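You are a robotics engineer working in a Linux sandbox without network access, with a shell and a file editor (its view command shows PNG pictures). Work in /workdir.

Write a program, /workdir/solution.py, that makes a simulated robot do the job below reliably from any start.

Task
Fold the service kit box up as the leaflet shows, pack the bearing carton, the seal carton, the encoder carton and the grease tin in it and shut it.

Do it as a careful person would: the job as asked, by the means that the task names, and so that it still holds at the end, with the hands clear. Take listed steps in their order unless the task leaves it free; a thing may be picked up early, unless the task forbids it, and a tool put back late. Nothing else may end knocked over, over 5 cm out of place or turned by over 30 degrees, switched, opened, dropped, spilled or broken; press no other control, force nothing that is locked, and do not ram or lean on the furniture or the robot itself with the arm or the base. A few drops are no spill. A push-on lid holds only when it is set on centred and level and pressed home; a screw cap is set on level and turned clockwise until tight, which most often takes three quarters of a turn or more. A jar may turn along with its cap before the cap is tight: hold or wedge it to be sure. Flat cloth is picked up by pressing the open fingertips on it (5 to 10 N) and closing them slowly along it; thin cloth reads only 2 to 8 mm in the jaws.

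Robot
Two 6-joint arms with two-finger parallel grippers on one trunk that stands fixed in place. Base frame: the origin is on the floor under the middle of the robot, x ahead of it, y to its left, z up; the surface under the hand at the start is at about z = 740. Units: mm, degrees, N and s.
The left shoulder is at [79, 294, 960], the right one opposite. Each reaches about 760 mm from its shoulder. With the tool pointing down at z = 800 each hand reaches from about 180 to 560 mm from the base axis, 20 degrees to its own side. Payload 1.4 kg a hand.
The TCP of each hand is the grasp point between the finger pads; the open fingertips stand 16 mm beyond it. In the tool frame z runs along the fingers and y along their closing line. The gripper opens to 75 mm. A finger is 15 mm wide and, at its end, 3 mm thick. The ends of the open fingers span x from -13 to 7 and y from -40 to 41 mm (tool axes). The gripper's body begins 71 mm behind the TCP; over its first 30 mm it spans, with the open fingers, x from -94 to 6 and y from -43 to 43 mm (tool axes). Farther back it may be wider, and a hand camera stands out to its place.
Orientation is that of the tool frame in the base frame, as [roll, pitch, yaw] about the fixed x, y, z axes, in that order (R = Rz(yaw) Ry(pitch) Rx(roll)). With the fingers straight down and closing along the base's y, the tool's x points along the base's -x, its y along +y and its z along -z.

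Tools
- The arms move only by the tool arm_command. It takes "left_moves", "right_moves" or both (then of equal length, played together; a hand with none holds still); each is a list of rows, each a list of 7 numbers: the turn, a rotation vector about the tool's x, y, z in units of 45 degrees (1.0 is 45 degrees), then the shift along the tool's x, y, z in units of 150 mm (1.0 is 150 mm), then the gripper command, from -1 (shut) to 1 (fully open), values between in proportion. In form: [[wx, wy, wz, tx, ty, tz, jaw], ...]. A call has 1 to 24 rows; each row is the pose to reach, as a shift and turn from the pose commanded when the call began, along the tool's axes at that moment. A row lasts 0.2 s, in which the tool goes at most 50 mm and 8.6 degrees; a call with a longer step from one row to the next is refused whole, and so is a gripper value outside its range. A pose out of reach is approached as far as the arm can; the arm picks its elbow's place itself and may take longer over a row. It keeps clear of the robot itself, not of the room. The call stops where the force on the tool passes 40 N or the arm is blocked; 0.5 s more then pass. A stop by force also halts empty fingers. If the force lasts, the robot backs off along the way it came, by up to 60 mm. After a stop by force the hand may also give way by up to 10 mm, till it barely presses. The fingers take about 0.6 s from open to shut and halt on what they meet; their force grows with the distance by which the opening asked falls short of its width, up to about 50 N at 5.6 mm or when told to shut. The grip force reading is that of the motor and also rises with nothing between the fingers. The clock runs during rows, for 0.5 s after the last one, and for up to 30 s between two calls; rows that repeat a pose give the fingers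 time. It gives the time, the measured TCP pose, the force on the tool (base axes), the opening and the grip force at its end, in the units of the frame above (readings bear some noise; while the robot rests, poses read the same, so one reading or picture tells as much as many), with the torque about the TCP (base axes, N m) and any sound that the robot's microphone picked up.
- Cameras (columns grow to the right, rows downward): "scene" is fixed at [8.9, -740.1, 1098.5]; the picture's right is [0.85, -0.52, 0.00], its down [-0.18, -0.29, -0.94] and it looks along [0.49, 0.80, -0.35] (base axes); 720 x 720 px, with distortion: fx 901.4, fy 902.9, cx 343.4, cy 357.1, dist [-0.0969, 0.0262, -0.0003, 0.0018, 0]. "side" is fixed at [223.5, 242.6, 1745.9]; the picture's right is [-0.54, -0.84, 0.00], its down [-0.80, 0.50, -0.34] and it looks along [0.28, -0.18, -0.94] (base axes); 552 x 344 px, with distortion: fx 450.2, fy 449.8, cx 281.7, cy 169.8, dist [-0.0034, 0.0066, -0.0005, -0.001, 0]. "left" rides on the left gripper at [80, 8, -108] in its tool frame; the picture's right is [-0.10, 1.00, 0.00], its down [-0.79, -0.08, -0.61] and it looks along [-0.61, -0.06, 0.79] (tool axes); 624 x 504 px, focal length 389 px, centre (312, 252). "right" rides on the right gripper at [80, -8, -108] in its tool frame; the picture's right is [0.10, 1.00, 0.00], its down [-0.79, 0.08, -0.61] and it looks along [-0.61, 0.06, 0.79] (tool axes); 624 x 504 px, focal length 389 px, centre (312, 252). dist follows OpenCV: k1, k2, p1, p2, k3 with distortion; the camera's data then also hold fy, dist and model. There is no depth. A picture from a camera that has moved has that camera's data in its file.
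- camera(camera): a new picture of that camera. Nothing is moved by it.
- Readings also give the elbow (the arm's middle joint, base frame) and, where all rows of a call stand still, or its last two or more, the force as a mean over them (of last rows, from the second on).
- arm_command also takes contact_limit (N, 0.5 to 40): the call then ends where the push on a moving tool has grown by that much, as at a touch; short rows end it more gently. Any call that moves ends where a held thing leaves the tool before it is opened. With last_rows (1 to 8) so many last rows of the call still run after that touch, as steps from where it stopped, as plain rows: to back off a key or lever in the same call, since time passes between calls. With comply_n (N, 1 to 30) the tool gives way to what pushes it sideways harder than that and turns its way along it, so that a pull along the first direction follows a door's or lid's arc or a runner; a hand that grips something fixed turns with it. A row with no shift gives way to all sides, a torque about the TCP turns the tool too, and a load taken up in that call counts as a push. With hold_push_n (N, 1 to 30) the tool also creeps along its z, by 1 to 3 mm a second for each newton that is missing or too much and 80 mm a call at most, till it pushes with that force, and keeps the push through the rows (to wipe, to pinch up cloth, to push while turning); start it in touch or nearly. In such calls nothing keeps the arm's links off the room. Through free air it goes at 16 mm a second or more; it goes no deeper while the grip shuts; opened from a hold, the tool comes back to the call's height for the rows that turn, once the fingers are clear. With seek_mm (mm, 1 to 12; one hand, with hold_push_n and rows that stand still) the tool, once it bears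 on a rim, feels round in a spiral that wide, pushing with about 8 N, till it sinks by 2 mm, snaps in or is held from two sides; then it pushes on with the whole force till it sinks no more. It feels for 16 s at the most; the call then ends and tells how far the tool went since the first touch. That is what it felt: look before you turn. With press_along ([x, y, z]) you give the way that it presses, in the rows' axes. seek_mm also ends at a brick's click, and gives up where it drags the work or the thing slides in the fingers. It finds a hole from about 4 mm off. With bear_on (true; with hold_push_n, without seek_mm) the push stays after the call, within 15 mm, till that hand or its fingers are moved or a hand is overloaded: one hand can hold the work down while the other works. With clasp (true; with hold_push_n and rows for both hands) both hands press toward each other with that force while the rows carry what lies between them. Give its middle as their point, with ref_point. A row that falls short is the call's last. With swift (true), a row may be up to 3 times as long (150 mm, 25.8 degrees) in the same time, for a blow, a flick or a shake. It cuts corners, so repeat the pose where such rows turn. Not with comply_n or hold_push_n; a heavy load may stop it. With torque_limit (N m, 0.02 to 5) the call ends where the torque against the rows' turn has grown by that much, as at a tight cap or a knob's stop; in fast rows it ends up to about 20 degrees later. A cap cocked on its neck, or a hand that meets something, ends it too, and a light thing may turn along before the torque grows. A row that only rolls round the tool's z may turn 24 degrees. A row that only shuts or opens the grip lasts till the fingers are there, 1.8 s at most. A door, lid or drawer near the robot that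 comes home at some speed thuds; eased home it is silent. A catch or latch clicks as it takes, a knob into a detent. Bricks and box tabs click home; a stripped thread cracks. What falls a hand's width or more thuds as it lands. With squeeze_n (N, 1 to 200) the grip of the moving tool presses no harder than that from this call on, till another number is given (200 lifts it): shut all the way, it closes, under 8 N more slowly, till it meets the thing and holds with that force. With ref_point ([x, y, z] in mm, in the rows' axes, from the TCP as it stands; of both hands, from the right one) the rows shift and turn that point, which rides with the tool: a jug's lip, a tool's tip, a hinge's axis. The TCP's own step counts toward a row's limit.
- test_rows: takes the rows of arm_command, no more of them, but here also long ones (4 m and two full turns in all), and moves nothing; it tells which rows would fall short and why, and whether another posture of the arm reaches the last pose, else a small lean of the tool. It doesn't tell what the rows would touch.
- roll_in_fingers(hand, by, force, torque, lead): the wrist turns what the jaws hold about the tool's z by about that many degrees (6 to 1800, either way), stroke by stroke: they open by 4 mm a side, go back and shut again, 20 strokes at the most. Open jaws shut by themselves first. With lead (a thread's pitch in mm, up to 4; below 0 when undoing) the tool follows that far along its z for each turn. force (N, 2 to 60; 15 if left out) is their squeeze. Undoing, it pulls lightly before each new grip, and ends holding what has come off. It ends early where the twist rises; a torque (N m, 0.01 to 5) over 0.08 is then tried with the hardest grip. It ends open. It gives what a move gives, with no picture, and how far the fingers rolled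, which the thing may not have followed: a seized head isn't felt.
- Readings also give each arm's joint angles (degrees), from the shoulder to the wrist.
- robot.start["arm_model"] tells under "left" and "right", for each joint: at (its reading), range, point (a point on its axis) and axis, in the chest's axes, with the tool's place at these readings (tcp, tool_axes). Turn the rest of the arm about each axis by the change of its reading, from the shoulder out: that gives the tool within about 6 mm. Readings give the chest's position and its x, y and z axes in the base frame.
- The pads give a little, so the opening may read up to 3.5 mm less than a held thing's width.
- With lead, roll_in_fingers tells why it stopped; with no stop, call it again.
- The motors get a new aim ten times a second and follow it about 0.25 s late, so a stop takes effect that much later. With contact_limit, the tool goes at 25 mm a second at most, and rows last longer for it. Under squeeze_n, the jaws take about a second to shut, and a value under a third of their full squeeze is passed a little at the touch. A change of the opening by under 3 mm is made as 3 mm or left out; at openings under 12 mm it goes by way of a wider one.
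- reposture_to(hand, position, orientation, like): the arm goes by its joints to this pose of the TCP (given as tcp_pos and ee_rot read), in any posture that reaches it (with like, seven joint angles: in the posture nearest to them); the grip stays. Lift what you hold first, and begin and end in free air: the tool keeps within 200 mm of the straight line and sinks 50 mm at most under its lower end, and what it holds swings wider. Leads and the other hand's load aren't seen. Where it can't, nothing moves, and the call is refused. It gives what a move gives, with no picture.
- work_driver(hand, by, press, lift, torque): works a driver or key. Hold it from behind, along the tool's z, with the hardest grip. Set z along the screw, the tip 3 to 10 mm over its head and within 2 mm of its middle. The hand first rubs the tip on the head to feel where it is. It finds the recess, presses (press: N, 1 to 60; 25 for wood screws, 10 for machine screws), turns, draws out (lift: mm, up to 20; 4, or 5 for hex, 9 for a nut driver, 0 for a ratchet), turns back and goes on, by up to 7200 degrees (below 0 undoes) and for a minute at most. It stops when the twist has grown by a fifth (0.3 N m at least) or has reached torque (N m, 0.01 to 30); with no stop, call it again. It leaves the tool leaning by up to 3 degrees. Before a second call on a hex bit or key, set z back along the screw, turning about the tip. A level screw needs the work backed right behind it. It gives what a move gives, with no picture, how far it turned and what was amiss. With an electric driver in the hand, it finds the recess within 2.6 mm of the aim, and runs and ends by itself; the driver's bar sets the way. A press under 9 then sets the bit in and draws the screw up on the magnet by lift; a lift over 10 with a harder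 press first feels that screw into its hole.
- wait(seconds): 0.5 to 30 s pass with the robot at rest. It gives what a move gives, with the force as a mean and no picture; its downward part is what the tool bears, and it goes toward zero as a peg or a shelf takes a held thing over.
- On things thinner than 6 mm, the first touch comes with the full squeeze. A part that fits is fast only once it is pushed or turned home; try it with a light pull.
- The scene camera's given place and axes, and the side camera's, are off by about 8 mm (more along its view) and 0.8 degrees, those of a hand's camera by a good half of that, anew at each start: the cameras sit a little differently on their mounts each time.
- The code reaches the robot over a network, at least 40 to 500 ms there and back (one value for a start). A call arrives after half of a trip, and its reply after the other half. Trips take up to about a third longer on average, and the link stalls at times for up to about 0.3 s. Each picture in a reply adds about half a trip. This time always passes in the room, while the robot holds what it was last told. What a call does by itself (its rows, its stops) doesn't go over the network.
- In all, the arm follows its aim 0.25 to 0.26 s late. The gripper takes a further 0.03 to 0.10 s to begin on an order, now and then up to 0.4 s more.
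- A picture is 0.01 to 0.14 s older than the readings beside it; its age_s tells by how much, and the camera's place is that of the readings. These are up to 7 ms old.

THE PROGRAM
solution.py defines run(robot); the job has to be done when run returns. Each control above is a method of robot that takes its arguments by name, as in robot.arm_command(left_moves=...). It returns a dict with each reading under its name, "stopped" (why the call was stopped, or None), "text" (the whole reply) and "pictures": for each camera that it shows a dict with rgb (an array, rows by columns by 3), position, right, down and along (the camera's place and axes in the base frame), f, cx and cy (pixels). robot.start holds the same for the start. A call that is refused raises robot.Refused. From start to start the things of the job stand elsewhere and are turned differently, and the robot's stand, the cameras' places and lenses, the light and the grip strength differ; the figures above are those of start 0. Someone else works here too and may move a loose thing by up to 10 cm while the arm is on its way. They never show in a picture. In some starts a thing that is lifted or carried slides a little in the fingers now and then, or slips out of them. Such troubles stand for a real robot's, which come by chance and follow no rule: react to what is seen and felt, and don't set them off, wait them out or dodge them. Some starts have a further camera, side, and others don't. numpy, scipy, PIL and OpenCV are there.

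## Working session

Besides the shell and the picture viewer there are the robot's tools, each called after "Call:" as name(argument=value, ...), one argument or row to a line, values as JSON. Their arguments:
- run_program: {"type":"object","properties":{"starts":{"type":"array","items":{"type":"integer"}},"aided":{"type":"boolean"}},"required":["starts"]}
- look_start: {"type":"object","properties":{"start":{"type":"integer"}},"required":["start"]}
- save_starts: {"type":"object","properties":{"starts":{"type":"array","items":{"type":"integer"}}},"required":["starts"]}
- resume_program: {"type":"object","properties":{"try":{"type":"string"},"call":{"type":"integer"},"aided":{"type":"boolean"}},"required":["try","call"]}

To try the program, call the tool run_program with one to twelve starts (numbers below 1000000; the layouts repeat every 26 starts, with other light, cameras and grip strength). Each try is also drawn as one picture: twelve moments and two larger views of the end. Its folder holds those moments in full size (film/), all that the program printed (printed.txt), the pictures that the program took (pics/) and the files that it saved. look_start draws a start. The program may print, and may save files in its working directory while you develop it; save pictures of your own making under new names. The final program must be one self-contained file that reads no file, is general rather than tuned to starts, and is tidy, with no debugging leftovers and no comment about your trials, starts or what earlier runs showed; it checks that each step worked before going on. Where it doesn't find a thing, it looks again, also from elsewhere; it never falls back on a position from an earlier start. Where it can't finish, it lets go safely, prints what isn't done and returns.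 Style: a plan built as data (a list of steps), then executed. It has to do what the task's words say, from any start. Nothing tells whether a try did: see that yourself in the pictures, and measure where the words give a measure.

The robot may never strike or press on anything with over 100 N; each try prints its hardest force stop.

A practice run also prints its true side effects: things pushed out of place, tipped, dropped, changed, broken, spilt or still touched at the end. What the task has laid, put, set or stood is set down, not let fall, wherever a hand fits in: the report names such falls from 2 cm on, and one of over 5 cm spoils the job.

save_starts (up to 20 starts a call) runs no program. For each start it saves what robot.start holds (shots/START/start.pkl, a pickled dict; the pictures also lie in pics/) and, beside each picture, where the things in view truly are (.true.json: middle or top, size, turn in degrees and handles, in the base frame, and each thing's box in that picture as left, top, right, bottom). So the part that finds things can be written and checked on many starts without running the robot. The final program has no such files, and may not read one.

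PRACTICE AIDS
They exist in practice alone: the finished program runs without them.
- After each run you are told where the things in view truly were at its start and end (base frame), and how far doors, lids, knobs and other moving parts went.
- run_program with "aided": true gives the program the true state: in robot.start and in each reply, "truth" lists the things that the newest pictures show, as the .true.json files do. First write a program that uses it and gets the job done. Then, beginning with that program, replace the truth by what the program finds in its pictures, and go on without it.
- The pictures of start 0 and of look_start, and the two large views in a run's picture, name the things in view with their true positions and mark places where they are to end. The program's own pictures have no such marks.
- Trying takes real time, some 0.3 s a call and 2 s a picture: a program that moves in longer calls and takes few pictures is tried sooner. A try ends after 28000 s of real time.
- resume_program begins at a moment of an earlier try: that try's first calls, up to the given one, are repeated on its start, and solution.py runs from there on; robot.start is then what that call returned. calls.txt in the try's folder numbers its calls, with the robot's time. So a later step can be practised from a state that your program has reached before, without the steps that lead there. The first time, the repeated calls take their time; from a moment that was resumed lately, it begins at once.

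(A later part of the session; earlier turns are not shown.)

```bash
cd /workdir; cat dev/p7_job.py dev/p7b_twist.py dev/p7c_hem.py
```

```text
# ----------------------------------------------------------------- the job

class Job:
    """The robot, what it believes about the room, and the moves that all steps share."""

    def __init__(self, robot):
        self.body = Body(robot)
        self.arms = self.body.arms
        self.belief = Belief(self.body)
        self.things = {}

    @property
    def box(self):
        return self.belief.box

    def blocks(self, without=(), box=None):
        things = [block for name, block in self.things.items() if name not in without]
        return panel_blocks(box or self.box, without) + things

    def go(self, hand, end, jaw):
        stops = route(self.body, hand, end, jaw, self.blocks())
        if stops is None:
            return False
        if not self.body.play({hand: [(q, jaw) for q in stops]}):
            raise Trouble(f"the {hand} arm was stopped on its way")
        self.arms[hand].settle()
        return True

    def rest(self, hand):
        if np.abs(inverse(hand, *self.arms[hand].commanded) - REST[hand]).max() > 1 and not self.go(hand, REST[hand], OPEN):
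            raise Trouble(f"the {hand} arm has no clear way back")

    def travel(self, hand, goal):
        """Through free air to a goal."""
        end = self.arms[hand].joints_for(goal)
        if not self.go(hand, end, goal.jaw):
            self.rest(hand)
            if not self.go(hand, end, goal.jaw):
                raise Trouble(f"the {hand} arm has no clear way there")
        self.arms[hand].goal = goal

    def make_room(self, way):
        """Take the other arm back if it stands near where this one is to work."""
        idle = self.arms[other(way.hand)]
        if ball_gaps(way.balls, balls(idle.name, idle.q, idle.jaw)).min() < 70:
            self.rest(idle.name)

    def move(self, hand, *goals, **options):
        self.follow({hand: goals}, **options)

    def follow(self, paths, **options):
        if not self.body.follow(paths, **options):
            raise Trouble(self.body.reply["stopped"] or "a pose was out of reach")

    def aim(self, hand, goal, within=1.2):
        """Go to a goal and take out what the joints' friction leaves. Returns that correction."""
        arm, told = self.arms[hand], goal
        self.move(hand, goal, step=20)
        for _ in range(2):
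            miss = goal.point - arm.at(goal.offset)
            if np.linalg.norm(miss) < within:
                break
            told = told.shifted(0.8 * miss, axes=turned_by(0.6 * turn_of(goal.axes @ arm.pose()[1].T)) @ told.axes)
            self.move(hand, told)
        return told.point - goal.point

    def plan(self, ways, without=(), box=None):
        ways = rank(self.body, ways, self.blocks(without, box))
        if not ways:
            raise Trouble("it is out of reach")
        return ways


# ------------------------------------------------------------ holding down

def tip_point(lean, across=0.0):
    """The corner of the fingertips that touches first."""
    return vec(np.interp(lean, (-5, 5), (-5, 6)), across, TIP)


def pin_ways(box, spots, weight, push=np.zeros(3)):
    """Ways to press the open fingertips on one of the spots of a panel that lies flat."""
    ways = []
    for facing, lean in product(range(0, 360, 24), (-20, 0, 18, 32, 43)):
        axes = tool_axes(facing, lean)
        for (u, v), hand in product(spots, HANDS):
            down = Goal(box.at(u, v), axes, OPEN, tip_point(lean), -weight * EZ)
            ways.append(Way(hand, [down, bracing(down, push), down.slack().shifted(75 * EZ)], 0.3 * abs(lean - 10) / 30, (u, v)))
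    return ways


def pin(job, way):
    down = way.goals[0]
    job.travel(way.hand, way.goals[-1])
    job.move(way.hand, down.slack().shifted(8 * EZ), down.slack(), down, step=20)
    landed = job.arms[way.hand].at(down.offset)
    if abs(landed[2] - down.point[2]) > 9:
        raise Trouble("the holding hand did not land on the card")
    return replace(down, point=vec(*landed[:2], down.point[2]))


def unpin(job, hand, down):
    job.move(hand, down.slack(), down.slack().shifted(75 * EZ), step=40)


def bracing(down, force):
    """The holding hand's goal while the other one pushes on the box with `force`."""
    return replace(down, force=down.force - 0.7 * force * (1, 1, 0))


# ----------------------------------------------------------------- creases

def crease_moment(name, angle):
    """N mm that it takes to fold a crease this far."""
    length = np.ptp(PANELS[name].outline @ PANELS[name].axis)
    return (0.035 if name == "top" else 0.092) * length * min(angle, 0.38 * angle + 10.5)


def family(name):
    """A panel and all that hang on it."""
    return [n for k, n in enumerate(PANELS) if CARRIED_BY[k, list(PANELS).index(name)]]


class Crease:
    """A place on a crease, and the hand's stance over it: jaws across the crease."""

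    def __init__(self, box, name, along, camera=1, lean=0.0):
        panel = PANELS[name]
        r, t = box.frames()[panel.parent]
        self.name, self.stance, self.camera, self.lean = name, (along, camera, lean), camera, lean
        self.point = r @ (panel.pivot + along * np.abs(panel.axis)) + t
        self.axis, self.up = r @ panel.axis, r[:, 2]
        self.out = np.cross(self.up, self.axis)
        self.upright = np.column_stack([camera * self.axis, -camera * self.out, -self.up]) @ rot(EY, -lean)

    def ray(self, angle):
        return self.out * cosd(angle) + self.up * sind(angle)

    def axes(self, roll):
        """The hand's body rolls toward the inside of the fold."""
        return rot(self.axis, roll) @ self.upright

    def inner_tip(self, width):
        return tip_point(self.lean, self.camera * width / 2)

    def outer_tip(self, width):
        return tip_point(self.lean, -self.camera * width / 2)


def stances(box, name, places, leans=(-25, -10, 0, 15, 30, 42)):
    for along, camera, lean in product(places, (1, -1), leans):
        yield Crease(box, name, along, camera, lean), 0.4 * abs(lean - 10) / 30


def lift_path(crease, length, begin, end):
    """The outer finger's pad pushes on the panel's edge and takes it up."""
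    def goal(angle, pushing):
        force = crease_moment(crease.name, angle) / length * crease.ray(angle + 90) * (angle > begin)
        if begin < 8:
            point, roll = crease.point + length * crease.ray(angle) - 1.5 * crease.ray(angle + 90), angle * 0.4 - 6
            force = force - 15 * crease.ray(angle) + 2 * crease.up
        else:
            below = min(length * sind(begin) - 3, 14)
            point, roll = crease.point + length * crease.ray(angle) - below * crease.up, angle * 0.1 - 5
            force = force - (12 * crease.ray(angle) if angle > begin else 4 * crease.out)
        return Goal(point, crease.axes(roll), OPEN, crease.outer_tip(OPEN), force * pushing)

    beside = goal(begin, 0).shifted(7 * crease.out)
    return [beside] + [goal(angle, 1) for angle in np.linspace(begin, end, 7)]


def lift_edge(job, name, length, places, spots):
    """Start a fold: one hand holds the blank down, the other takes the panel's edge up."""
    box, ways = job.box, []
    for (crease, cost), hand in product(stances(box, name, places), HANDS):
        path = lift_path(crease, length, 0, 45)
        ways.append(Way(hand, [path[0].shifted(50 * EZ), path[0], path[1], path[-1], lift_path(crease, length, 15, 80)[-1]], cost, crease))
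    crease = ways[0].detail
    off_line = lambda worker, helper: ((helper.goals[0].point - worker.detail.point) @ crease.axis / 45) ** 2
    worker, helper = best_pair(job.plan(ways, family(name))[:30], job.plan(pin_ways(box, spots, 21, -16 * crease.out)), off_line)
    hand, arm = worker.hand, job.arms[worker.hand]
    job.note("lift", name, hand, worker.detail.stance, "%.1f %.1f" % (worker.cost, helper.cost), helper.detail)
    job.make_room(helper)
    down = pin(job, helper)
    job.travel(hand, worker.goals[0])
    for _ in range(4):
        job.look(hand)
        begin = job.box.angles[name]
        if begin > 30:
            break
        crease = Crease(job.box, name, *worker.detail.stance)
        beside, *path = lift_path(crease, length, begin, 45 if begin < 8 else 80)
        shift = job.aim(hand, beside.shifted(6 * EZ)) * (1, 1, 0)
        weight = -4 * EZ * (begin < 8)
        touch = path[0].shifted(shift, force=weight - 3 * crease.out)
        job.move(hand, beside.shifted(shift, force=weight), touch, step=8)
        job.note("touch", hand, crease)
        path = [replace(path[0], force=path[0].force * (1, 1, 0) + weight)] + path
        job.follow({hand: [g.shifted(shift) for g in path], helper.hand: [bracing(down, g.force) for g in path]}, step=25)
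        job.note("up", hand, crease)
        job.follow({hand: [path[-1].slack(), replace(worker.goals[0], point=beside.point + 45 * EZ + 10 * crease.out)], helper.hand: [down]}, step=45)
    unpin(job, helper.hand, down)


def fold_path(crease, length, begin, inside, end=137.0, top=45.0):
    """The inner finger stands on the parent panel and the hand rolls over it while the jaws close."""
    foot = crease.point - inside * crease.out + CARD / 2 * crease.up
    last = max(inside * sind(180 - end) / sind(180 - end + top) - 2, 0)
    path = []
    for roll in np.linspace(0, top, 4):
        rise = min((length * sind(begin) + inside * sind(roll)) / length, 1)
        width = max(last, length * math.sqrt(1 - rise ** 2) + inside * cosd(roll))
        force = -22 * (1 - roll / 200) * crease.up - 2 * crease.out
        path.append(Goal(foot, crease.axes(roll), last, crease.inner_tip(width), force))
    return path


def fold_over(job, name, length, places, begin):
    """Fold a panel that has been started far enough for it to stay near upright."""
    box, ways = job.box, []
    inside = min(OPEN - 8 - length * cosd(begin), 0.8 * length)
    above = lambda crease, foot, height: Goal(foot + height * crease.up, crease.axes(0), OPEN, crease.inner_tip(OPEN))
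    for (crease, cost), hand in product(stances(box, name, places), HANDS):
        path = fold_path(crease, length, begin, inside)
        ways.append(Way(hand, [above(crease, path[0].point, 70), path[0], path[-1]], cost, crease))
    way = job.plan(ways, family(name))[0]
    hand, arm = way.hand, job.arms[way.hand]
    job.note("fold", name, hand, way.detail.stance, "%.1f" % way.cost)
    job.make_room(way)
    job.travel(hand, way.goals[0])
    job.look(hand)
    crease = Crease(job.box, name, *way.detail.stance)
    foot = fold_path(crease, length, begin, inside)[0].point
    stand = above(crease, foot + job.aim(hand, above(crease, foot, length * sind(begin) + 8)) * (1, 1, 0), 0)
    job.move(hand, stand, replace(stand, force=-8 * crease.up), step=12, hold=1)
    path = fold_path(crease, length, begin, (crease.point - arm.at(stand.offset)) @ crease.out)
    path = [g.shifted(crease.axis * ((arm.at(stand.offset) - g.point) @ crease.axis)) for g in path]
    job.move(hand, replace(path[0], force=-12 * crease.up), hold=4, squeeze_n=5)
    job.note("touch", hand, crease)
    for goal, squeeze, hold in zip(path, (12, 17, 24, 40), (1, 1, 1, 30)):
        job.move(hand, goal, turn=4, hold=hold, squeeze_n=squeeze)
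        job.note("roll", hand, crease)
    width, foot = arm.width, arm.at(crease.inner_tip(arm.width))
    widths = np.minimum(width + np.linspace(10, 90, 8), OPEN)
    job.move(hand, *[Goal(foot, crease.axes(roll), w, crease.inner_tip(w), -5 * crease.up)
                     for roll, w in zip(np.linspace(40, 0, 8), widths)],
             above(crease, foot + 8 * crease.out, 8), above(crease, foot + 8 * crease.out, 85))
    job.look(hand)


# ------------------------------------------------ panels on upright creases

def twist_goal(box, name, grip, angle, jaw):
    """The fingers come down along the crease and lie on both faces of the panel."""
    along, radius, camera, lean = grip
    crease = Crease(box, name, along)
    down, ray = -np.sign(crease.axis[2]) * crease.axis, crease.ray(angle)
    axes = np.column_stack([camera * ray, camera * np.cross(down, ray), down]) @ rot(EY, -lean)
    return Goal(crease.point + radius * ray, axes, jaw, vec(0, 0, TIP))


def turn_in(job, name, along, radius, spots, end=141.0):
    """Pinch a panel and twist it in, while the other hand holds the box down."""
    box, parent, ways = job.box, PANELS[name].parent, []
    for ahead, tilt, camera, lean in product((0, 25), (0, 8, 16), (1, -1), (-30, -15, 0, 15, 30)):
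        begin = box.angles[name] + ahead
        grip, held = (along, radius, camera, lean), box.folded({parent: box.angles[parent] + tilt})
        goals = [twist_goal(held, name, grip, angle, jaw)
                 for angle, jaw in ((begin, 45 + ahead), (45, 3), (80, 26), (115, 3), (end, 3))]
        goals += [goals[0].shifted(65 * EZ), goals[2].shifted(65 * EZ)]
        ways += [Way(hand, goals, ahead / 60 + tilt / 30 + abs(lean) / 60, (grip, tilt, begin)) for hand in HANDS]
    afar = lambda worker, helper: np.linalg.norm(helper.goals[0].point - worker.goals[2].point) / 300
    worker, helper = best_pair(job.plan(ways, [name])[:20], job.plan(pin_ways(box, spots, 14)), afar)
    hand, (grip, tilt, begin) = worker.hand, worker.detail
    job.note("twist", name, hand, worker.detail, "%.1f %.1f" % (worker.cost, helper.cost), helper.detail)
    job.make_room(helper)
    down = pin(job, helper)
    job.travel(hand, worker.goals[-2])
    job.look(hand)
    box = job.box
    held = box.folded({parent: box.angles[parent] + tilt})
    at = lambda angle, jaw: twist_goal(held, name, grip, angle, jaw)
    astride = replace(at(begin, worker.goals[0].jaw), point=twist_goal(box, name, grip, begin, 0).point)
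    shift = job.aim(hand, astride.shifted(34 * EZ))
    job.move(hand, astride.shifted(shift), step=15)
    job.move(hand, astride.shifted(shift, jaw=0), hold=3, squeeze_n=30)
    job.note("pinched", job.arms[hand].width, job.spy.angles())
    job.move(hand, *[at(angle, 0) for angle in np.linspace(begin, end, 19)], turn=8.4, hold=12)
    job.note("twisted", job.arms[hand].width, job.arms[hand].load.round(), job.spy.angles())
    job.move(hand, *[at(angle, 0) for angle in np.linspace(end, 80, 9)], turn=8.4)
    free = replace(at(77, 26), point=twist_goal(box, name, grip, 77, 26).point)
    job.move(hand, at(80, 26), free, free.shifted(65 * EZ))
    job.look(hand)
    unpin(job, helper.hand, down)


def turn_ear(job, name):
    across, end = (1 if name.endswith("+") else -1), (1 if name.startswith("back") else -1)
    turn_in(job, name, across * 119, 40, [(u, -end * v) for u in (-45, 0, 45) for v in (30, 110, 160)])


# ----------------------------------------------------- the rolled front wall
# Its state is the front wall's angle and the curl: the sum of the two creases of its top.
# The first of these is the softer one and bends first.

def curled(box, wall, curl):
    top = min(0.83 * curl, 88)
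    return box.folded({"front": wall, "top": top, "inner": curl - top})


def hem_start(box, crease):
    """The outer finger's pad takes the inner wall's edge off the table."""
    def goal(curl):
        point = curled(box, curl / 12, curl).on("inner", crease.stance[0], -192.2, -1.5)
        force = crease_moment("top", 0.83 * curl) / 58 * crease.ray(curl + 90) - 7 * crease.ray(curl) + 2 * EZ * (curl > 0)
        return Goal(point, crease.axes(curl * 0.3 - 6), OPEN, crease.outer_tip(OPEN), force)

    return [goal(0).slack().shifted(7 * crease.out)] + [goal(curl) for curl in np.linspace(0, 66, 7)]


def hem_curl(box, crease):
    """The inner finger curls the top, which brings the front wall off the table."""
    wall0, curl0 = box.angles["front"], box.angles["top"] + box.angles["inner"]
    shapes = [(6, 40, 3), (12, 58, 4), (20, 75, 4), (32, 86, 5), (50, 90, 6)]
    path = []
    for wall, curl, push in [(wall0, curl0, 0)] + [s for s in shapes if s[0] + s[1] > wall0 + curl0 + 10 or s is shapes[-1]]:
        shape = curled(box, wall, curl)
        if wall + curl < 90:
            point = shape.on("inner", crease.stance[0], -192.2, -1.5)
            point[2] = max(point[2] - 15, TABLE + 6)
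        else:
            point = shape.on("inner", crease.stance[0], -ROLL_V - 33, -1.5)
        roll = -np.interp(wall + curl, (25, 110), (1, 12))
        path.append(Goal(point, crease.axes(roll), OPEN, crease.inner_tip(OPEN + 3), -push * crease.out))
    return [path[0].shifted(12 * crease.out)] + path


def hem_raise(crease):
    """The outer finger slides under the front wall and stands it up."""
    def goal(point, force):
        return Goal(point, crease.axes(-62), OPEN, crease.outer_tip(OPEN), force)

    path = [goal(crease.point + far * crease.out + high * EZ, np.zeros(3)) for far, high in ((85, 8), (60, 6), (44, 9))]
    for wall in (28, 45, 62, 78, 91):
        normal = crease.ray(wall + 90)
        path.append(goal(crease.point + 41 * crease.ray(wall) - 1.5 * normal, crease_moment("front", wall) / 41 * normal))
    return path


def hem_close(box, crease):
    """The outer finger backs the front wall while the jaws close on the inner wall."""
    path = []
    for curl, height, push, press in ((55, 41, 17, 2), (80, 39, 10, 6), (100, 36, 9, 9), (120, 33, 9, 11),
                                      (140, 30, 8, 12), (160, 25, 5, 12), (180, 20, 3, 12)):
        outer = crease.point + height * EZ + 1.5 * crease.out
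        span = curled(box, 90, curl).on("inner", crease.stance[0], -ROLL_V - 33, -1.5) - outer
        width, roll = np.linalg.norm(span), -math.degrees(math.atan2(span[2], -span @ crease.out)) * (curl < 150)
        path.append(Goal(outer, crease.axes(roll), width - 2, crease.outer_tip(width), -push * crease.out - press * EZ,
                         0.5 * crease.axis * (curl > 150)))
    return path


def roll_front(job):
    box, ways = job.box, []
    for (crease, cost), hand in product(stances(box, "front", (-15, 0, 15), (-20, -8, 8, 20, 32)), HANDS):
        start, curl, up, close = hem_start(box, crease), hem_curl(box, crease), hem_raise(crease), hem_close(box, crease)
        ways.append(Way(hand, [start[0].shifted(60 * EZ), start[0], start[-1], curl[-1], up[0], up[-1], close[3], close[-1],
                               close[-1].slack(jaw=40).shifted(80 * EZ)], cost, crease))
    spots = list(product((-20, 0, 20), (15, 30, 45)))
    far_back = lambda worker, helper: (helper.detail[1] / 45) ** 2 + ((helper.detail[0] - worker.detail.stance[0]) / 40) ** 2
    worker, helper = best_pair(job.plan(ways, family("front"))[:30], job.plan(pin_ways(box, spots, 23, -17 * crease.out)), far_back)
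    hand, arm = worker.hand, job.arms[worker.hand]
    job.note("hem", hand, worker.detail.stance, "%.1f %.1f" % (worker.cost, helper.cost), helper.detail)
    job.make_room(helper)
    down = pin(job, helper)

    def braced(path, shift, **options):
        job.follow({hand: [g.shifted(shift) for g in path], helper.hand: [bracing(down, g.force) for g in path]}, **options)
        job.note("", hand, crease)
        return path[-1].point - arm.at(path[-1].offset)

    job.travel(hand, worker.goals[0])
    for _ in range(5):
        job.look(hand)
        box = job.box
        crease = Crease(box, "front", *worker.detail.stance)
        if box.angles["front"] > 14:
            break
        if box.on("inner", 0, -192.2)[2] < TABLE + 15:
            beside, *path = hem_start(box, crease)
            shift = job.aim(hand, beside.shifted(6 * EZ)) * (1, 1, 0)
            job.move(hand, beside.shifted(shift, force=-4 * EZ), path[0].shifted(shift, force=-4 * EZ - 3 * crease.out), step=8)
            braced([replace(path[0], force=path[0].force - 4 * EZ)] + path, shift, step=25)
            away = [path[-1].slack().shifted(15 * crease.out), worker.goals[0].shifted(10 * crease.out)]
        else:
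            beside, *path = hem_curl(box, crease)
            job.move(hand, beside.shifted(50 * EZ))
            braced(path, job.aim(hand, beside), step=20, hold=3)
            away = [path[-1].slack().shifted(85 * crease.out + 10 * EZ)]
        job.follow({hand: away, helper.hand: [down]}, step=45)
    path = hem_raise(crease)
    job.move(hand, path[0].shifted(25 * EZ + 30 * crease.out))
    shift = job.aim(hand, path[0])
    for part in (path[1:3], path[3:6], path[6:]):
        shift = shift + 0.7 * braced(part, shift, step=20)
    job.look("scene")
    for goal in hem_close(box, crease):
        miss = braced([goal], shift, step=15, hold=1, squeeze_n=45)
        shift = shift + 0.5 * miss * (1, 1, 0)
    braced([replace(goal, jaw=0)], shift, hold=6, squeeze_n=200)
    job.look("scene")
    free = goal.slack(jaw=40, offset=crease.outer_tip(10))
    job.follow({hand: [replace(goal, jaw=40, offset=free.offset), free, free.shifted(80 * EZ)], helper.hand: [down]}, step=25)
    job.look(hand)
    unpin(job, helper.hand, down)
```

```bash
cd /workdir; cat dev/p4_see.py dev/p5_belief.py dev/dbg.py dev/x3.py; cat dev/fake.py dev/tr.sh dev/sheet.py tmp/d.py; cat tmp/body.txt
```

```text
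# ------------------------------------------------------------------ vision

@dataclass
class Camera:
    position: np.ndarray
    axes: np.ndarray  # columns: right, down, along
    focal: np.ndarray
    centre: np.ndarray
    distortion: np.ndarray

    @classmethod
    def of(cls, picture):
        u, _, v = np.linalg.svd(np.column_stack([picture[k] for k in ("right", "down", "along")]))
        return cls(np.array(picture["position"], float), u @ v, vec(picture["f"], picture.get("fy", picture["f"])),
                   vec(picture["cx"], picture["cy"]), np.array(picture.get("dist", np.zeros(5)), float))

    def moved(self, change):
        """Shifted and turned along its own axes."""
        return replace(self, position=self.position + self.axes @ change[:3], axes=self.axes @ turned_by(change[3:]))

    def depth(self, points):
        return (points - self.position) @ self.axes[:, 2]

    def project(self, points):
        p = (points - self.position) @ self.axes
        return p[..., :2] / np.maximum(p[..., 2:], 10.0) * self.focal + self.centre

    def on_level(self, pixels, z):
        rays = np.concatenate([(pixels - self.centre) / self.focal, np.ones_like(pixels[..., :1])], -1) @ self.axes.T
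        return self.position + rays * ((z - self.position[2]) / np.minimum(rays[..., 2:], -1e-3))


CARD_TINT, TABLE_TINT, GREY_TINT = vec(0.43, 0.12), vec(-0.35, 0.04), vec(0.04, 0.02)


def tints(rgb):
    """Red against blue, and green against both: neither depends on the brightness."""
    r, g, b = np.log(rgb + 8).transpose(2, 0, 1)
    return np.dstack([r - b, 2 * g - r - b])


def colour_cast(tint):
    """The camera's cast, and the share of the picture that bears it out."""
    tint = tint[::3, ::3].reshape(-1, 2)
    casts = np.arange(-0.33, 0.33, 0.01)[:, None]
    card, table, grey = (np.abs(tint[:, 0] - t[0] - casts) < 0.04 for t in (CARD_TINT, TABLE_TINT, GREY_TINT))
    k = (card.mean(1) ** 0.25 + table.mean(1) ** 0.25 + 0.5 * grey.mean(1) ** 0.25).argmax()
    offsets = np.vstack([tint[card[k]] - CARD_TINT, tint[table[k]] - TABLE_TINT, np.zeros(2)])
    return np.median(offsets, 0), min(card[k].mean(), table[k].mean())


class View:
    """A picture freed of distortion. Its warmth is 1 on card, -1 on the table and 0 on grey."""

    def __init__(self, name, picture, casts):
        self.name, self.camera = name, Camera.of(picture)
        rgb, c = np.ascontiguousarray(picture["rgb"]), self.camera
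        if c.distortion.any():
            rgb = cv2.undistort(rgb, np.array([[c.focal[0], 0, c.centre[0]], [0, c.focal[1], c.centre[1]], [0, 0, 1]]), c.distortion)
        self.rgb = cv2.GaussianBlur(rgb.astype(np.float32), (0, 0), 0.7)
        tint = tints(self.rgb)
        casts[name] = max(casts.get(name, (0, -1)), colour_cast(tint), key=lambda cast: cast[1])
        self.tint = (tint - casts[name][0]).astype(np.float32)
        self.light = np.log(self.rgb.mean(2) + 8)
        self.warmth = (self.tint[..., 0] - GREY_TINT[0]) / (CARD_TINT[0] - GREY_TINT[0])
        self.warmth = self.warmth.astype(np.float32)
        self.size = vec(rgb.shape[1], rgb.shape[0])

    def sample(self, image, pixels):
        flat = pixels.reshape(1, -1, 2).astype(np.float32)
        out = np.concatenate([cv2.remap(image, flat[:, k:k + 30000], None, cv2.INTER_LINEAR)[0]
                              for k in range(0, flat.shape[1], 30000)])
        return out.reshape(pixels.shape[:-1] + image.shape[2:])

    def shows(self, pixels, margin=3):
        return ((pixels > margin) & (pixels < self.size - 1 - margin)).all(-1)


def edge_samples(spacing=5.0):
    """Points along the panels' edges: panel index, place, direction."""
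    rows = []
    for k, p in enumerate(PANELS.values()):
        for a, b in zip(p.outline, np.roll(p.outline, -1, 0)):
            count = int(np.linalg.norm(b - a) / spacing)
            rows += [(k, a + (b - a) * (i + 0.5) / count, unit(b - a)) for i in range(count)]
    return [np.array(column) for column in zip(*rows)]


EDGE_PANEL, EDGE_PLACE, EDGE_ALONG = edge_samples()


def placed(box, panels, places):
    frames = box.frames()
    r, t = (np.array([frames[n][k] for n in PANELS]) for k in (0, 1))
    return apply(r[panels], places) + t[panels]


def silhouette(box, camera, size, scale=1.0):
    mask = np.zeros((int(size[1] * scale), int(size[0] * scale)), np.uint8)
    for slab in box.slabs().values():
        if camera.depth(slab).max() > 20:
            for face in camera.project(slab):
                corners = np.clip(((face + 0.5) * scale - 0.5) * 8, -1e5, 1e5)
                cv2.fillPoly(mask, [corners.round().astype(np.int32)], 1, shift=3)
    return mask


def match_outline(view, camera, box, reach):
    """Pair points of the model's outline with the nearest step from card to table colour."""
    out = np.cross(EDGE_ALONG, EZ)
    faces = [EDGE_PLACE + k * CARD / 2 * EZ for k in (1, -1)]
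    upper, lower, ahead, beyond = (placed(box, EDGE_PANEL, p) for p in (*faces, faces[0] + EDGE_ALONG, faces[0] + out))
    pixel = camera.project(upper)
    along = camera.project(ahead) - pixel
    normal = along[:, ::-1] * (1, -1) / np.maximum(np.linalg.norm(along, axis=1, keepdims=True), 1e-6)
    normal *= np.sign(((camera.project(beyond) - pixel) * normal).sum(1))[:, None]
    low = ((camera.project(lower) - pixel) * normal).sum(1) > 0
    places = np.where(low[:, None], faces[1], faces[0])
    pixel = np.where(low[:, None], camera.project(lower), pixel)
    mask = silhouette(box, camera, view.size).astype(np.float32)
    keep = view.shows(pixel) & (camera.depth(upper) > 40)
    for distance in (2.5, 5):
        keep &= view.sample(mask, pixel + distance * normal) < 0.3
    steps = np.arange(-reach - 3, reach + 3.1, 0.5)
    lines = pixel[:, None] + steps[:, None] * normal[:, None]
    warmth = view.sample(view.warmth, lines)
    inside, outside = warmth[:, :-12], warmth[:, 12:]
    drop = (warmth[:, 4:-8] - warmth[:, 8:-4]) * (inside > 0.4) * (outside < -0.5) * view.shows(lines[:, 6:-6])
    best = (drop * (1 - 0.5 * np.abs(steps[6:-6]) / reach)).argmax(1)
    rows = np.arange(len(best))
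    keep &= drop[rows, best] > 0.45
    near = np.clip(best[:, None] + np.arange(-3, 4), 0, drop.shape[1] - 1)
    weight = np.maximum(drop[rows[:, None], near], 1e-6) ** 2
    found = pixel + normal * ((steps[6:-6][near] * weight).sum(1) / weight.sum(1))[:, None]
    return EDGE_PANEL[keep], places[keep], found[keep], normal[keep]


def fingertips(view, expected):
    """The tips of the open fingers, where they stand out against card or table."""
    found = []
    for x, y in expected.astype(int):
        window = np.s_[y - 36:y + 70, x - 40:x + 40]
        finger = (np.abs(view.warmth[window]) < 0.55).astype(np.uint8)
        finger = cv2.morphologyEx(finger, cv2.MORPH_OPEN, np.ones((5, 5)))
        labels = cv2.connectedComponents(finger)[1]
        finger = labels == np.bincount(labels[-1], weights=finger[-1]).argmax()
        widths = finger.sum(1)
        top = (widths > 0).argmax()
        if 3 < top < 68 and 10 <= widths[top + 8] <= 21 and 22 <= widths[top + 24] <= 38:
            found.append(vec(x - 40 + np.nonzero(finger[top:top + 4])[1].mean(), y - 36 + top))
    return np.array(found) if len(found) == 2 else None


# ------------------------------------------------------------------ belief
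# One Kalman filter holds the errors of the arms and cameras, the box's place and its folds.

BLOCK = {"left": np.s_[0:18], "right": np.s_[18:36], "scene": np.s_[36:42], "side": np.s_[42:48],
         "blur": np.s_[48:54], "place": np.s_[54:57], "folds": np.s_[57:57 + len(PANELS)]}
FOLD = {name: 57 + k for k, name in enumerate(PANELS)}
ARM_DOUBT = vec(1, 1.5, 1.5, 2.5, 2.5, 2, 6, 6, 5, 0.7, 0.9, 0.4, 3.5, 3.5, 4.5, 0.4, 0.4, 0.4)
CAMERA_DOUBT = vec(6, 6, 9, 0.6, 0.6, 0.6)
PICTURE_DOUBT = vec(0.3, 0.3, 0.3, 0.1, 0.1, 0.1)
FINGER_APEX = np.array([[4.1, -39.5, TIP], [4.1, 39.5, TIP]])


def carried_by():
    """For each pair of panels, whether the first turns with the second's crease."""
    names = list(PANELS)
    table = np.zeros((len(names), len(names)))
    for k, name in enumerate(names):
        while name != "floor":
            table[k, names.index(name)] = 1
            name = PANELS[name].parent
    return table


CARRIED_BY = carried_by()


class Belief:
    def __init__(self, body):
        self.body, self.casts, self.mounts, self.seen_at = body, {}, {}, {}
        self.x = np.zeros(BLOCK["folds"].stop)
        self.cov = np.diag(np.r_[ARM_DOUBT, ARM_DOUBT, CAMERA_DOUBT, CAMERA_DOUBT, PICTURE_DOUBT,
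                                 30, 30, 10, np.full(len(PANELS), 0.2)] ** 2)
        for h, arm in body.arms.items():
            c = Camera.of(body.robot.start["pictures"][h])
            self.mounts[h] = arm.read_axes.T @ (c.position - arm.read_tcp), arm.read_axes.T @ c.axes
            self.seen_at[h] = arm.q

    @property
    def box(self):
        return self.box_of(self.x)

    @staticmethod
    def box_of(x):
        return Box(x[54:56].copy(), x[56], dict(zip(PANELS, x[BLOCK["folds"]])))

    def assume(self, index, value, doubt):
        self.x[index] = value
        self.cov[index, :] = self.cov[:, index] = 0
        index = np.arange(len(self.x))[index]
        self.cov[index, index] = np.square(doubt)

    def loosen(self, index, doubt):
        index = np.arange(len(self.x))[index]
        self.cov[index, index] += np.square(doubt)

    def view(self, name, picture=None):
        view = View(name, picture or self.body.picture(name), self.casts)
        if name in HANDS:
            place, axes = self.mounts[name]
            tool = view.camera.axes @ axes.T
            view.q = inverse(name, view.camera.position - tool @ place, tool)
            view.width = self.body.arms[name].width
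        return view

    def camera(self, view, x=None):
        x = self.x if x is None else x
        error, camera = x[BLOCK[view.name]], view.camera
        if view.name in HANDS:
            (tcp, tool), (place, axes) = true_pose(view.name, view.q, error), self.mounts[view.name]
            camera = replace(camera, position=tcp + tool @ place, axes=tool @ axes)
        return camera.moved(error[-6:])

    def drift(self, view):
        """What the error model leaves out grows with the way that the joints have gone."""
        if view.name in HANDS:
            way = np.sqrt(np.abs(view.q - self.seen_at[view.name]) / 30)
            self.loosen(BLOCK[view.name], np.r_[way * (0.05, 0.08, 0.08, 0.15, 0.15, 0.1), np.zeros(12)])
            self.seen_at[view.name] = view.q

    def learn_mount(self, view):
        """Place a hand's camera by where it sees the open fingertips."""
        place, axes = self.mounts[view.name]
        camera = replace(view.camera, position=place, axes=axes)
        found = fingertips(view, camera.project(FINGER_APEX)) if view.width > OPEN - 1 else None
        if found is None:
            return False
        mount = np.arange(len(self.x))[BLOCK[view.name]][-6:]
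        tips = lambda change: camera.moved(change).project(FINGER_APEX).ravel()
        slope = np.zeros((4, len(self.x)))
        slope[:, mount] = np.transpose([tips(self.x[mount] + e) - tips(self.x[mount]) for e in np.eye(6)])
        gain = self.cov @ slope.T @ np.linalg.inv(slope @ self.cov @ slope.T + 1.5 ** 2 * np.eye(4))
        self.x = self.x + gain @ (found.ravel() - tips(self.x[mount]))
        self.cov = self.cov - gain @ slope @ self.cov
        return True

    def slopes(self, view, x, panels, places, normals):
        """Pixels of points on the box, and how they move along their normals with the state."""
        box, steady = self.box_of(x), self.camera(view, x)
        camera, points = steady.moved(x[BLOCK["blur"]]), placed(box, panels, places)
        pixels = camera.project(points)
        local = np.column_stack([normals * camera.focal, -(normals * (pixels - camera.centre)).sum(1)])
        pull = local @ camera.axes.T / np.maximum(camera.depth(points), 10)[:, None]
        about = lambda centre: np.radians(np.cross(points - centre, pull))
        by_camera = -np.hstack([pull, about(camera.position)])
        slope = np.zeros((len(points), len(x)))
        for k in range(len(x))[BLOCK[view.name]]:
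            other = self.camera(view, x + 0.01 * (np.arange(len(x)) == k))
            slope[:, k] = by_camera @ np.r_[other.position - steady.position, turn_of(other.axes @ steady.axes.T)] / 0.01
        slope[:, BLOCK["blur"]] = np.hstack([by_camera[:, :3] @ camera.axes, by_camera[:, 3:] @ camera.axes])
        slope[:, BLOCK["place"]] = np.column_stack([pull[:, :2], about(box.at(0, 0))[:, 2]])
        for k, (name, (r, t)) in enumerate(list(box.frames().items())[1:]):
            slope[:, FOLD[name]] = about(r @ PANELS[name].pivot + t) @ r @ PANELS[name].axis * CARRIED_BY[panels, k]
        return pixels, slope

    def fit(self, view, reaches=(24, 16, 10, 6, 4, 3)):
        """Draw the model onto the picture's edges. Returns the share of them that agree."""
        self.drift(view)
        self.assume(BLOCK["blur"], 0, PICTURE_DOUBT)
        prior, x = np.linalg.inv(self.cov), self.x.copy()
        for reach in reaches:
            camera = self.camera(view, x).moved(x[BLOCK["blur"]])
            panels, places, found, normals = match_outline(view, camera, self.box_of(x), reach)
            if len(found) < 12:
                return 0.0
            for _ in range(2):
                pixels, slope = self.slopes(view, x, panels, places, normals)
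                miss, scale = ((pixels - found) * normals).sum(1), max(0.7, reach / 4)
                weight = 1 / (scale ** 2 + miss ** 2) / 4
                information = prior + slope.T @ (slope * weight[:, None])
                x = x - np.linalg.solve(information, slope.T @ (weight * miss) + prior @ (x - self.x))
        self.x, self.cov = x, np.linalg.inv(information)
        for h, arm in self.body.arms.items():
            arm.error = x[BLOCK[h]][:12].copy()
        return float((np.abs(miss) < 1.5).mean())


# ---- development aids
import pickle, os, glob
class Spy:
    """Wraps the robot: counts calls, keeps the truth, logs."""
    def __init__(s, robot):
        s.r=robot; s.start=robot.start; s.Refused=robot.Refused; s.n=0; s.T={}; s.log=[]; s.take(robot.start); s.f=open('trace.txt','w')
    def take(s, r):
        for t in r.get('truth') or []: s.T[t['name'].replace('service kit box','').strip()]=t
    def __getattr__(s, name):
        def call(**kw):
            r=getattr(s.r,name)(**kw); s.n+=1; s.take(r)
            s.log.append((s.n,name,{k:v for k,v in r.items() if k!='pictures'},{c:{k:v for k,v in p.items() if k!='rgb'} for c,p in (r.get('pictures') or {}).items()}))
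            for x in r['text'].split('\n'):
                if 'reach' in x or 'sound' in x or x.startswith('stopped'): s.say('   !',x[:150])
            return r
        return call
    def say(s,*a):
        print(s.n,*a,file=s.f); s.f.flush()
    def ang(s,*names): return '/'.join('%.0f'%s.T[x]['now'] if x in s.T else '?' for x in names)
    def box(s):
        t=s.T['']; return vec(t['centre'][0],t['centre'][1],743),t['yaw']
    def angles(s):
        t=s.T['']; return ' '.join(f"{''.join(w[0] for w in k.split())}={v['now']:.0f}" for k,v in s.T.items() if 'now' in v and abs(v['now'])>1.5)+f" box {t['centre']} {t['yaw']} {t['tilt']}"
    def dump(s): pickle.dump(s.log,open('log.pkl','wb'))
def checkpoint(spy,b,extra=None):
    pickle.dump(({h:a.__dict__ for h,a in b.arms.items()} and {h:{k:(v.__dict__ if isinstance(v,Goal) else v) for k,v in a.__dict__.items()} for h,a in b.arms.items()},spy.T,extra),open(f'ck_{spy.n}.pkl','wb')); spy.say('CHECKPOINT',spy.n)
def restore(spy,b,run,n):
    A,T,extra=pickle.load(open(glob.glob(f'/workdir/runs/{run}_*')[0]+f'/ck_{n}.pkl','rb')); spy.T=T; spy.n=n
    for h,d in A.items():
        b.arms[h].__dict__.update(d); b.arms[h].goal=Goal(**d['goal'])
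    return extra


TRUE={'side-':'left side','side+':'right side','front ear-':'left front ear','front ear+':'right front ear','back ear-':'left back ear','back ear+':'right back ear','front':'front wall','top':'wall top','inner':'inner wall','back':'back wall','lid':'lid','wing-':'left lid wing','wing+':'right lid wing','flap':'lid flap'}
import time
def defl(a): return '%.0fmm %.0f°'%(np.linalg.norm(a.commanded[0]-a.read_tcp),np.linalg.norm(turn_of(a.commanded[1].T@a.read_axes)))
class Aided(Job):
    def __init__(s,spy):
        if not {'left','right'}<=set(spy.start.get('pictures') or {}): spy.start=pickle.load(open('/workdir/shots/17/start.pkl','rb'))
        super().__init__(spy); s.spy=spy; s.t0=time.time()
        x,cov=pickle.load(open('/workdir/tmp/belief_17.pkl','rb'))
        for h,a in s.arms.items(): a.error=x[BLOCK[h]][:12].copy(); a.settle()
        s.sync()
    def sync(s):
        T=s.spy.T
        if '' not in T: return
        t=T['']; s.belief.x[54:57]=[t['centre'][0]-.3,t['centre'][1]+.2,t['yaw']]
        for n in TRUE: s.belief.x[FOLD[n]]=T.get(TRUE[n],{'now':0})['now']
        for n,t in T.items():
            if 'carton' in n or 'tin' in n: s.things[n]=Block(vec(*t['centre']),rot(EZ,t['yaw']),vec(*t['size'])/2)
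    def look(s,*cams):
        for c in cams:
            p=s.body.picture(c); pickle.dump((c,p,dict(s.spy.T),{h:(a.q,a.width) for h,a in s.arms.items()}),open(f'snap_{s.spy.n}.pkl','wb'))
        s.sync(); s.spy.say('look',s.spy.angles(),'t=%.0f/%.0f'%(s.body.reply['time'],time.time()-s.t0))
    def note(s,tag,*a):
        if len(a)==2 and isinstance(a[1],Crease):
            h,c=a; m=s.arms[h]; o=s.arms[other(h)]; R=m.pose()[1]; f=lambda off:'(%.0f,%.0f)'%((m.at(off)-c.point)@c.out,(m.at(off)-c.point)@c.up)
            s.spy.say('  ',tag,'out',f(c.outer_tip(m.width)),'in',f(c.inner_tip(m.width)),'ph%.0f'%math.degrees(math.atan2(R[:,2]@c.out,-R[:,2]@c.up)),'w%.0f S%.0f'%(m.width,m.grip),m.load.round().astype(int).tolist(),defl(m),'|',o.load.round().astype(int).tolist(),s.spy.angles().split(' box')[0],s.spy.T['']['centre'],s.spy.T['']['yaw'])
        else: s.spy.say(tag,*a)
    def ck(s): checkpoint(s.spy,s.body)
    def back(s,run,n): restore(s.spy,s.body,run,n); s.sync()
"""A kinematic stand-in for the robot, to check planning without a try."""
import sys,os,time,pickle,json,numpy as np
sys.path.insert(0,'/workdir'); sys.path.insert(0,'/workdir/dev'); os.chdir('/workdir/tmp')
import solution as S, util
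from scipy.spatial.transform import Rotation as Ro
class Fake:
    Refused=ValueError
    def __init__(s,i,run=None,n=None):
        s.start=util.load(i); s.start['truth']=list(util.truth(i).values()); s.r={k:v for k,v in s.start.items() if k not in('pictures','truth')}; s.r.update(text='',stopped=None)
        if run:
            import glob; A=pickle.load(open(glob.glob(f'/workdir/runs/{run}_*')[0]+f'/ck_{n}.pkl','rb'))[0]
            for h in A: s.r[h+'_tcp_pos']=A[h]['commanded'][0]; s.r[h+'_ee_rot']=Ro.from_matrix(A[h]['commanded'][1]).as_euler('xyz',degrees=True)
    def arm_command(s,left_moves=None,right_moves=None,**k):
        for h,m in (('left',left_moves),('right',right_moves)):
            if m:
                R=Ro.from_euler('xyz',s.r[h+'_ee_rot'],degrees=True).as_matrix(); x=np.array(m[-1])
                s.r[h+'_tcp_pos']=s.r[h+'_tcp_pos']+R@x[3:6]*150; s.r[h+'_ee_rot']=Ro.from_matrix(R@S.turned_by(x[:3]*45)).as_euler('xyz',degrees=True); s.r[h+'_grip_width']=(x[6]+1)*37.5
                n=len(m)
        s.r['time']+=.2*n+.5; return dict(s.r)
    def camera(s,camera): return dict(s.r,pictures={camera:s.start['pictures'][camera]})
    def wait(s,seconds): return dict(s.r)
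def pin(job,way):
    down=way.goals[0]; job.travel(way.hand,way.goals[-1]); job.move(way.hand,down.slack()); return down
S.pin=pin
t=time.time(); S.run(Fake(int(sys.argv[1]),*sys.argv[2:4])); print(''.join(l[:170].rstrip()+'\n' for l in open('trace.txt') if l.split()[1] not in('look',) and '  ' not in l[:8]),'%.0f s'%(time.time()-t))
cd /workdir; date +%T; cat $(ls -d runs/* | tail -1)/trace.txt | sed -E "s/ (${1:-xx})=[-0-9]+//g; s/\.0//g" | cut -c1-200
import sys,glob,cv2,numpy as np,re
run=sorted(glob.glob(f'/workdir/runs/{sys.argv[1]}*'))[-1]; pat=sys.argv[2] if len(sys.argv)>2 else ''
lo=int(sys.argv[3]) if len(sys.argv)>3 else 1; hi=int(sys.argv[4]) if len(sys.argv)>4 else 99999
W=int(sys.argv[5]) if len(sys.argv)>5 else 600; C=int(sys.argv[6]) if len(sys.argv)>6 else 3
fs=[f for f in glob.glob(run+'/pics/*.png') if re.search(pat,f.split('/')[-1]) and lo<=int(f.split('/')[-1].split('_')[0])<=hi]
fs.sort(key=lambda f:int(f.split('/')[-1].split('_')[0]))
ims=[]
for f in fs:
    im=cv2.imread(f); s=W/im.shape[1]; im=cv2.resize(im,None,fx=s,fy=s,interpolation=cv2.INTER_AREA); im=im[:,:W]
    cv2.putText(im,f.split('/')[-1][:-4],(5,18),0,0.6,(0,255,255),2); ims.append(im)
rows=[]
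for i in range(0,len(ims),C):
    r=ims[i:i+C]; H=max(x.shape[0] for x in r); o=np.zeros((H,W*C,3),np.uint8)
    for k,x in enumerate(r): o[:x.shape[0],k*W:k*W+x.shape[1]]=x
    rows.append(o)
cv2.imwrite('/workdir/tmp/s.png',np.vstack(rows)); print(run,len(ims))
import sys; sys.path.insert(0,'/workdir'); sys.path.insert(0,'/workdir/dev')
import os; os.chdir('/workdir/tmp')
from solution import *
import util
np.set_printoptions(precision=1,suppress=True,linewidth=170)
class F:
    Refused=ValueError
    def __init__(s,i): s.start=util.load(i); s.start['truth']=list(util.truth(i).values())
def mkjob(i=17): return Aided(Spy(F(i)))
job.back('034',120)
roll_front(job); job.ck()
job.look('scene')
```

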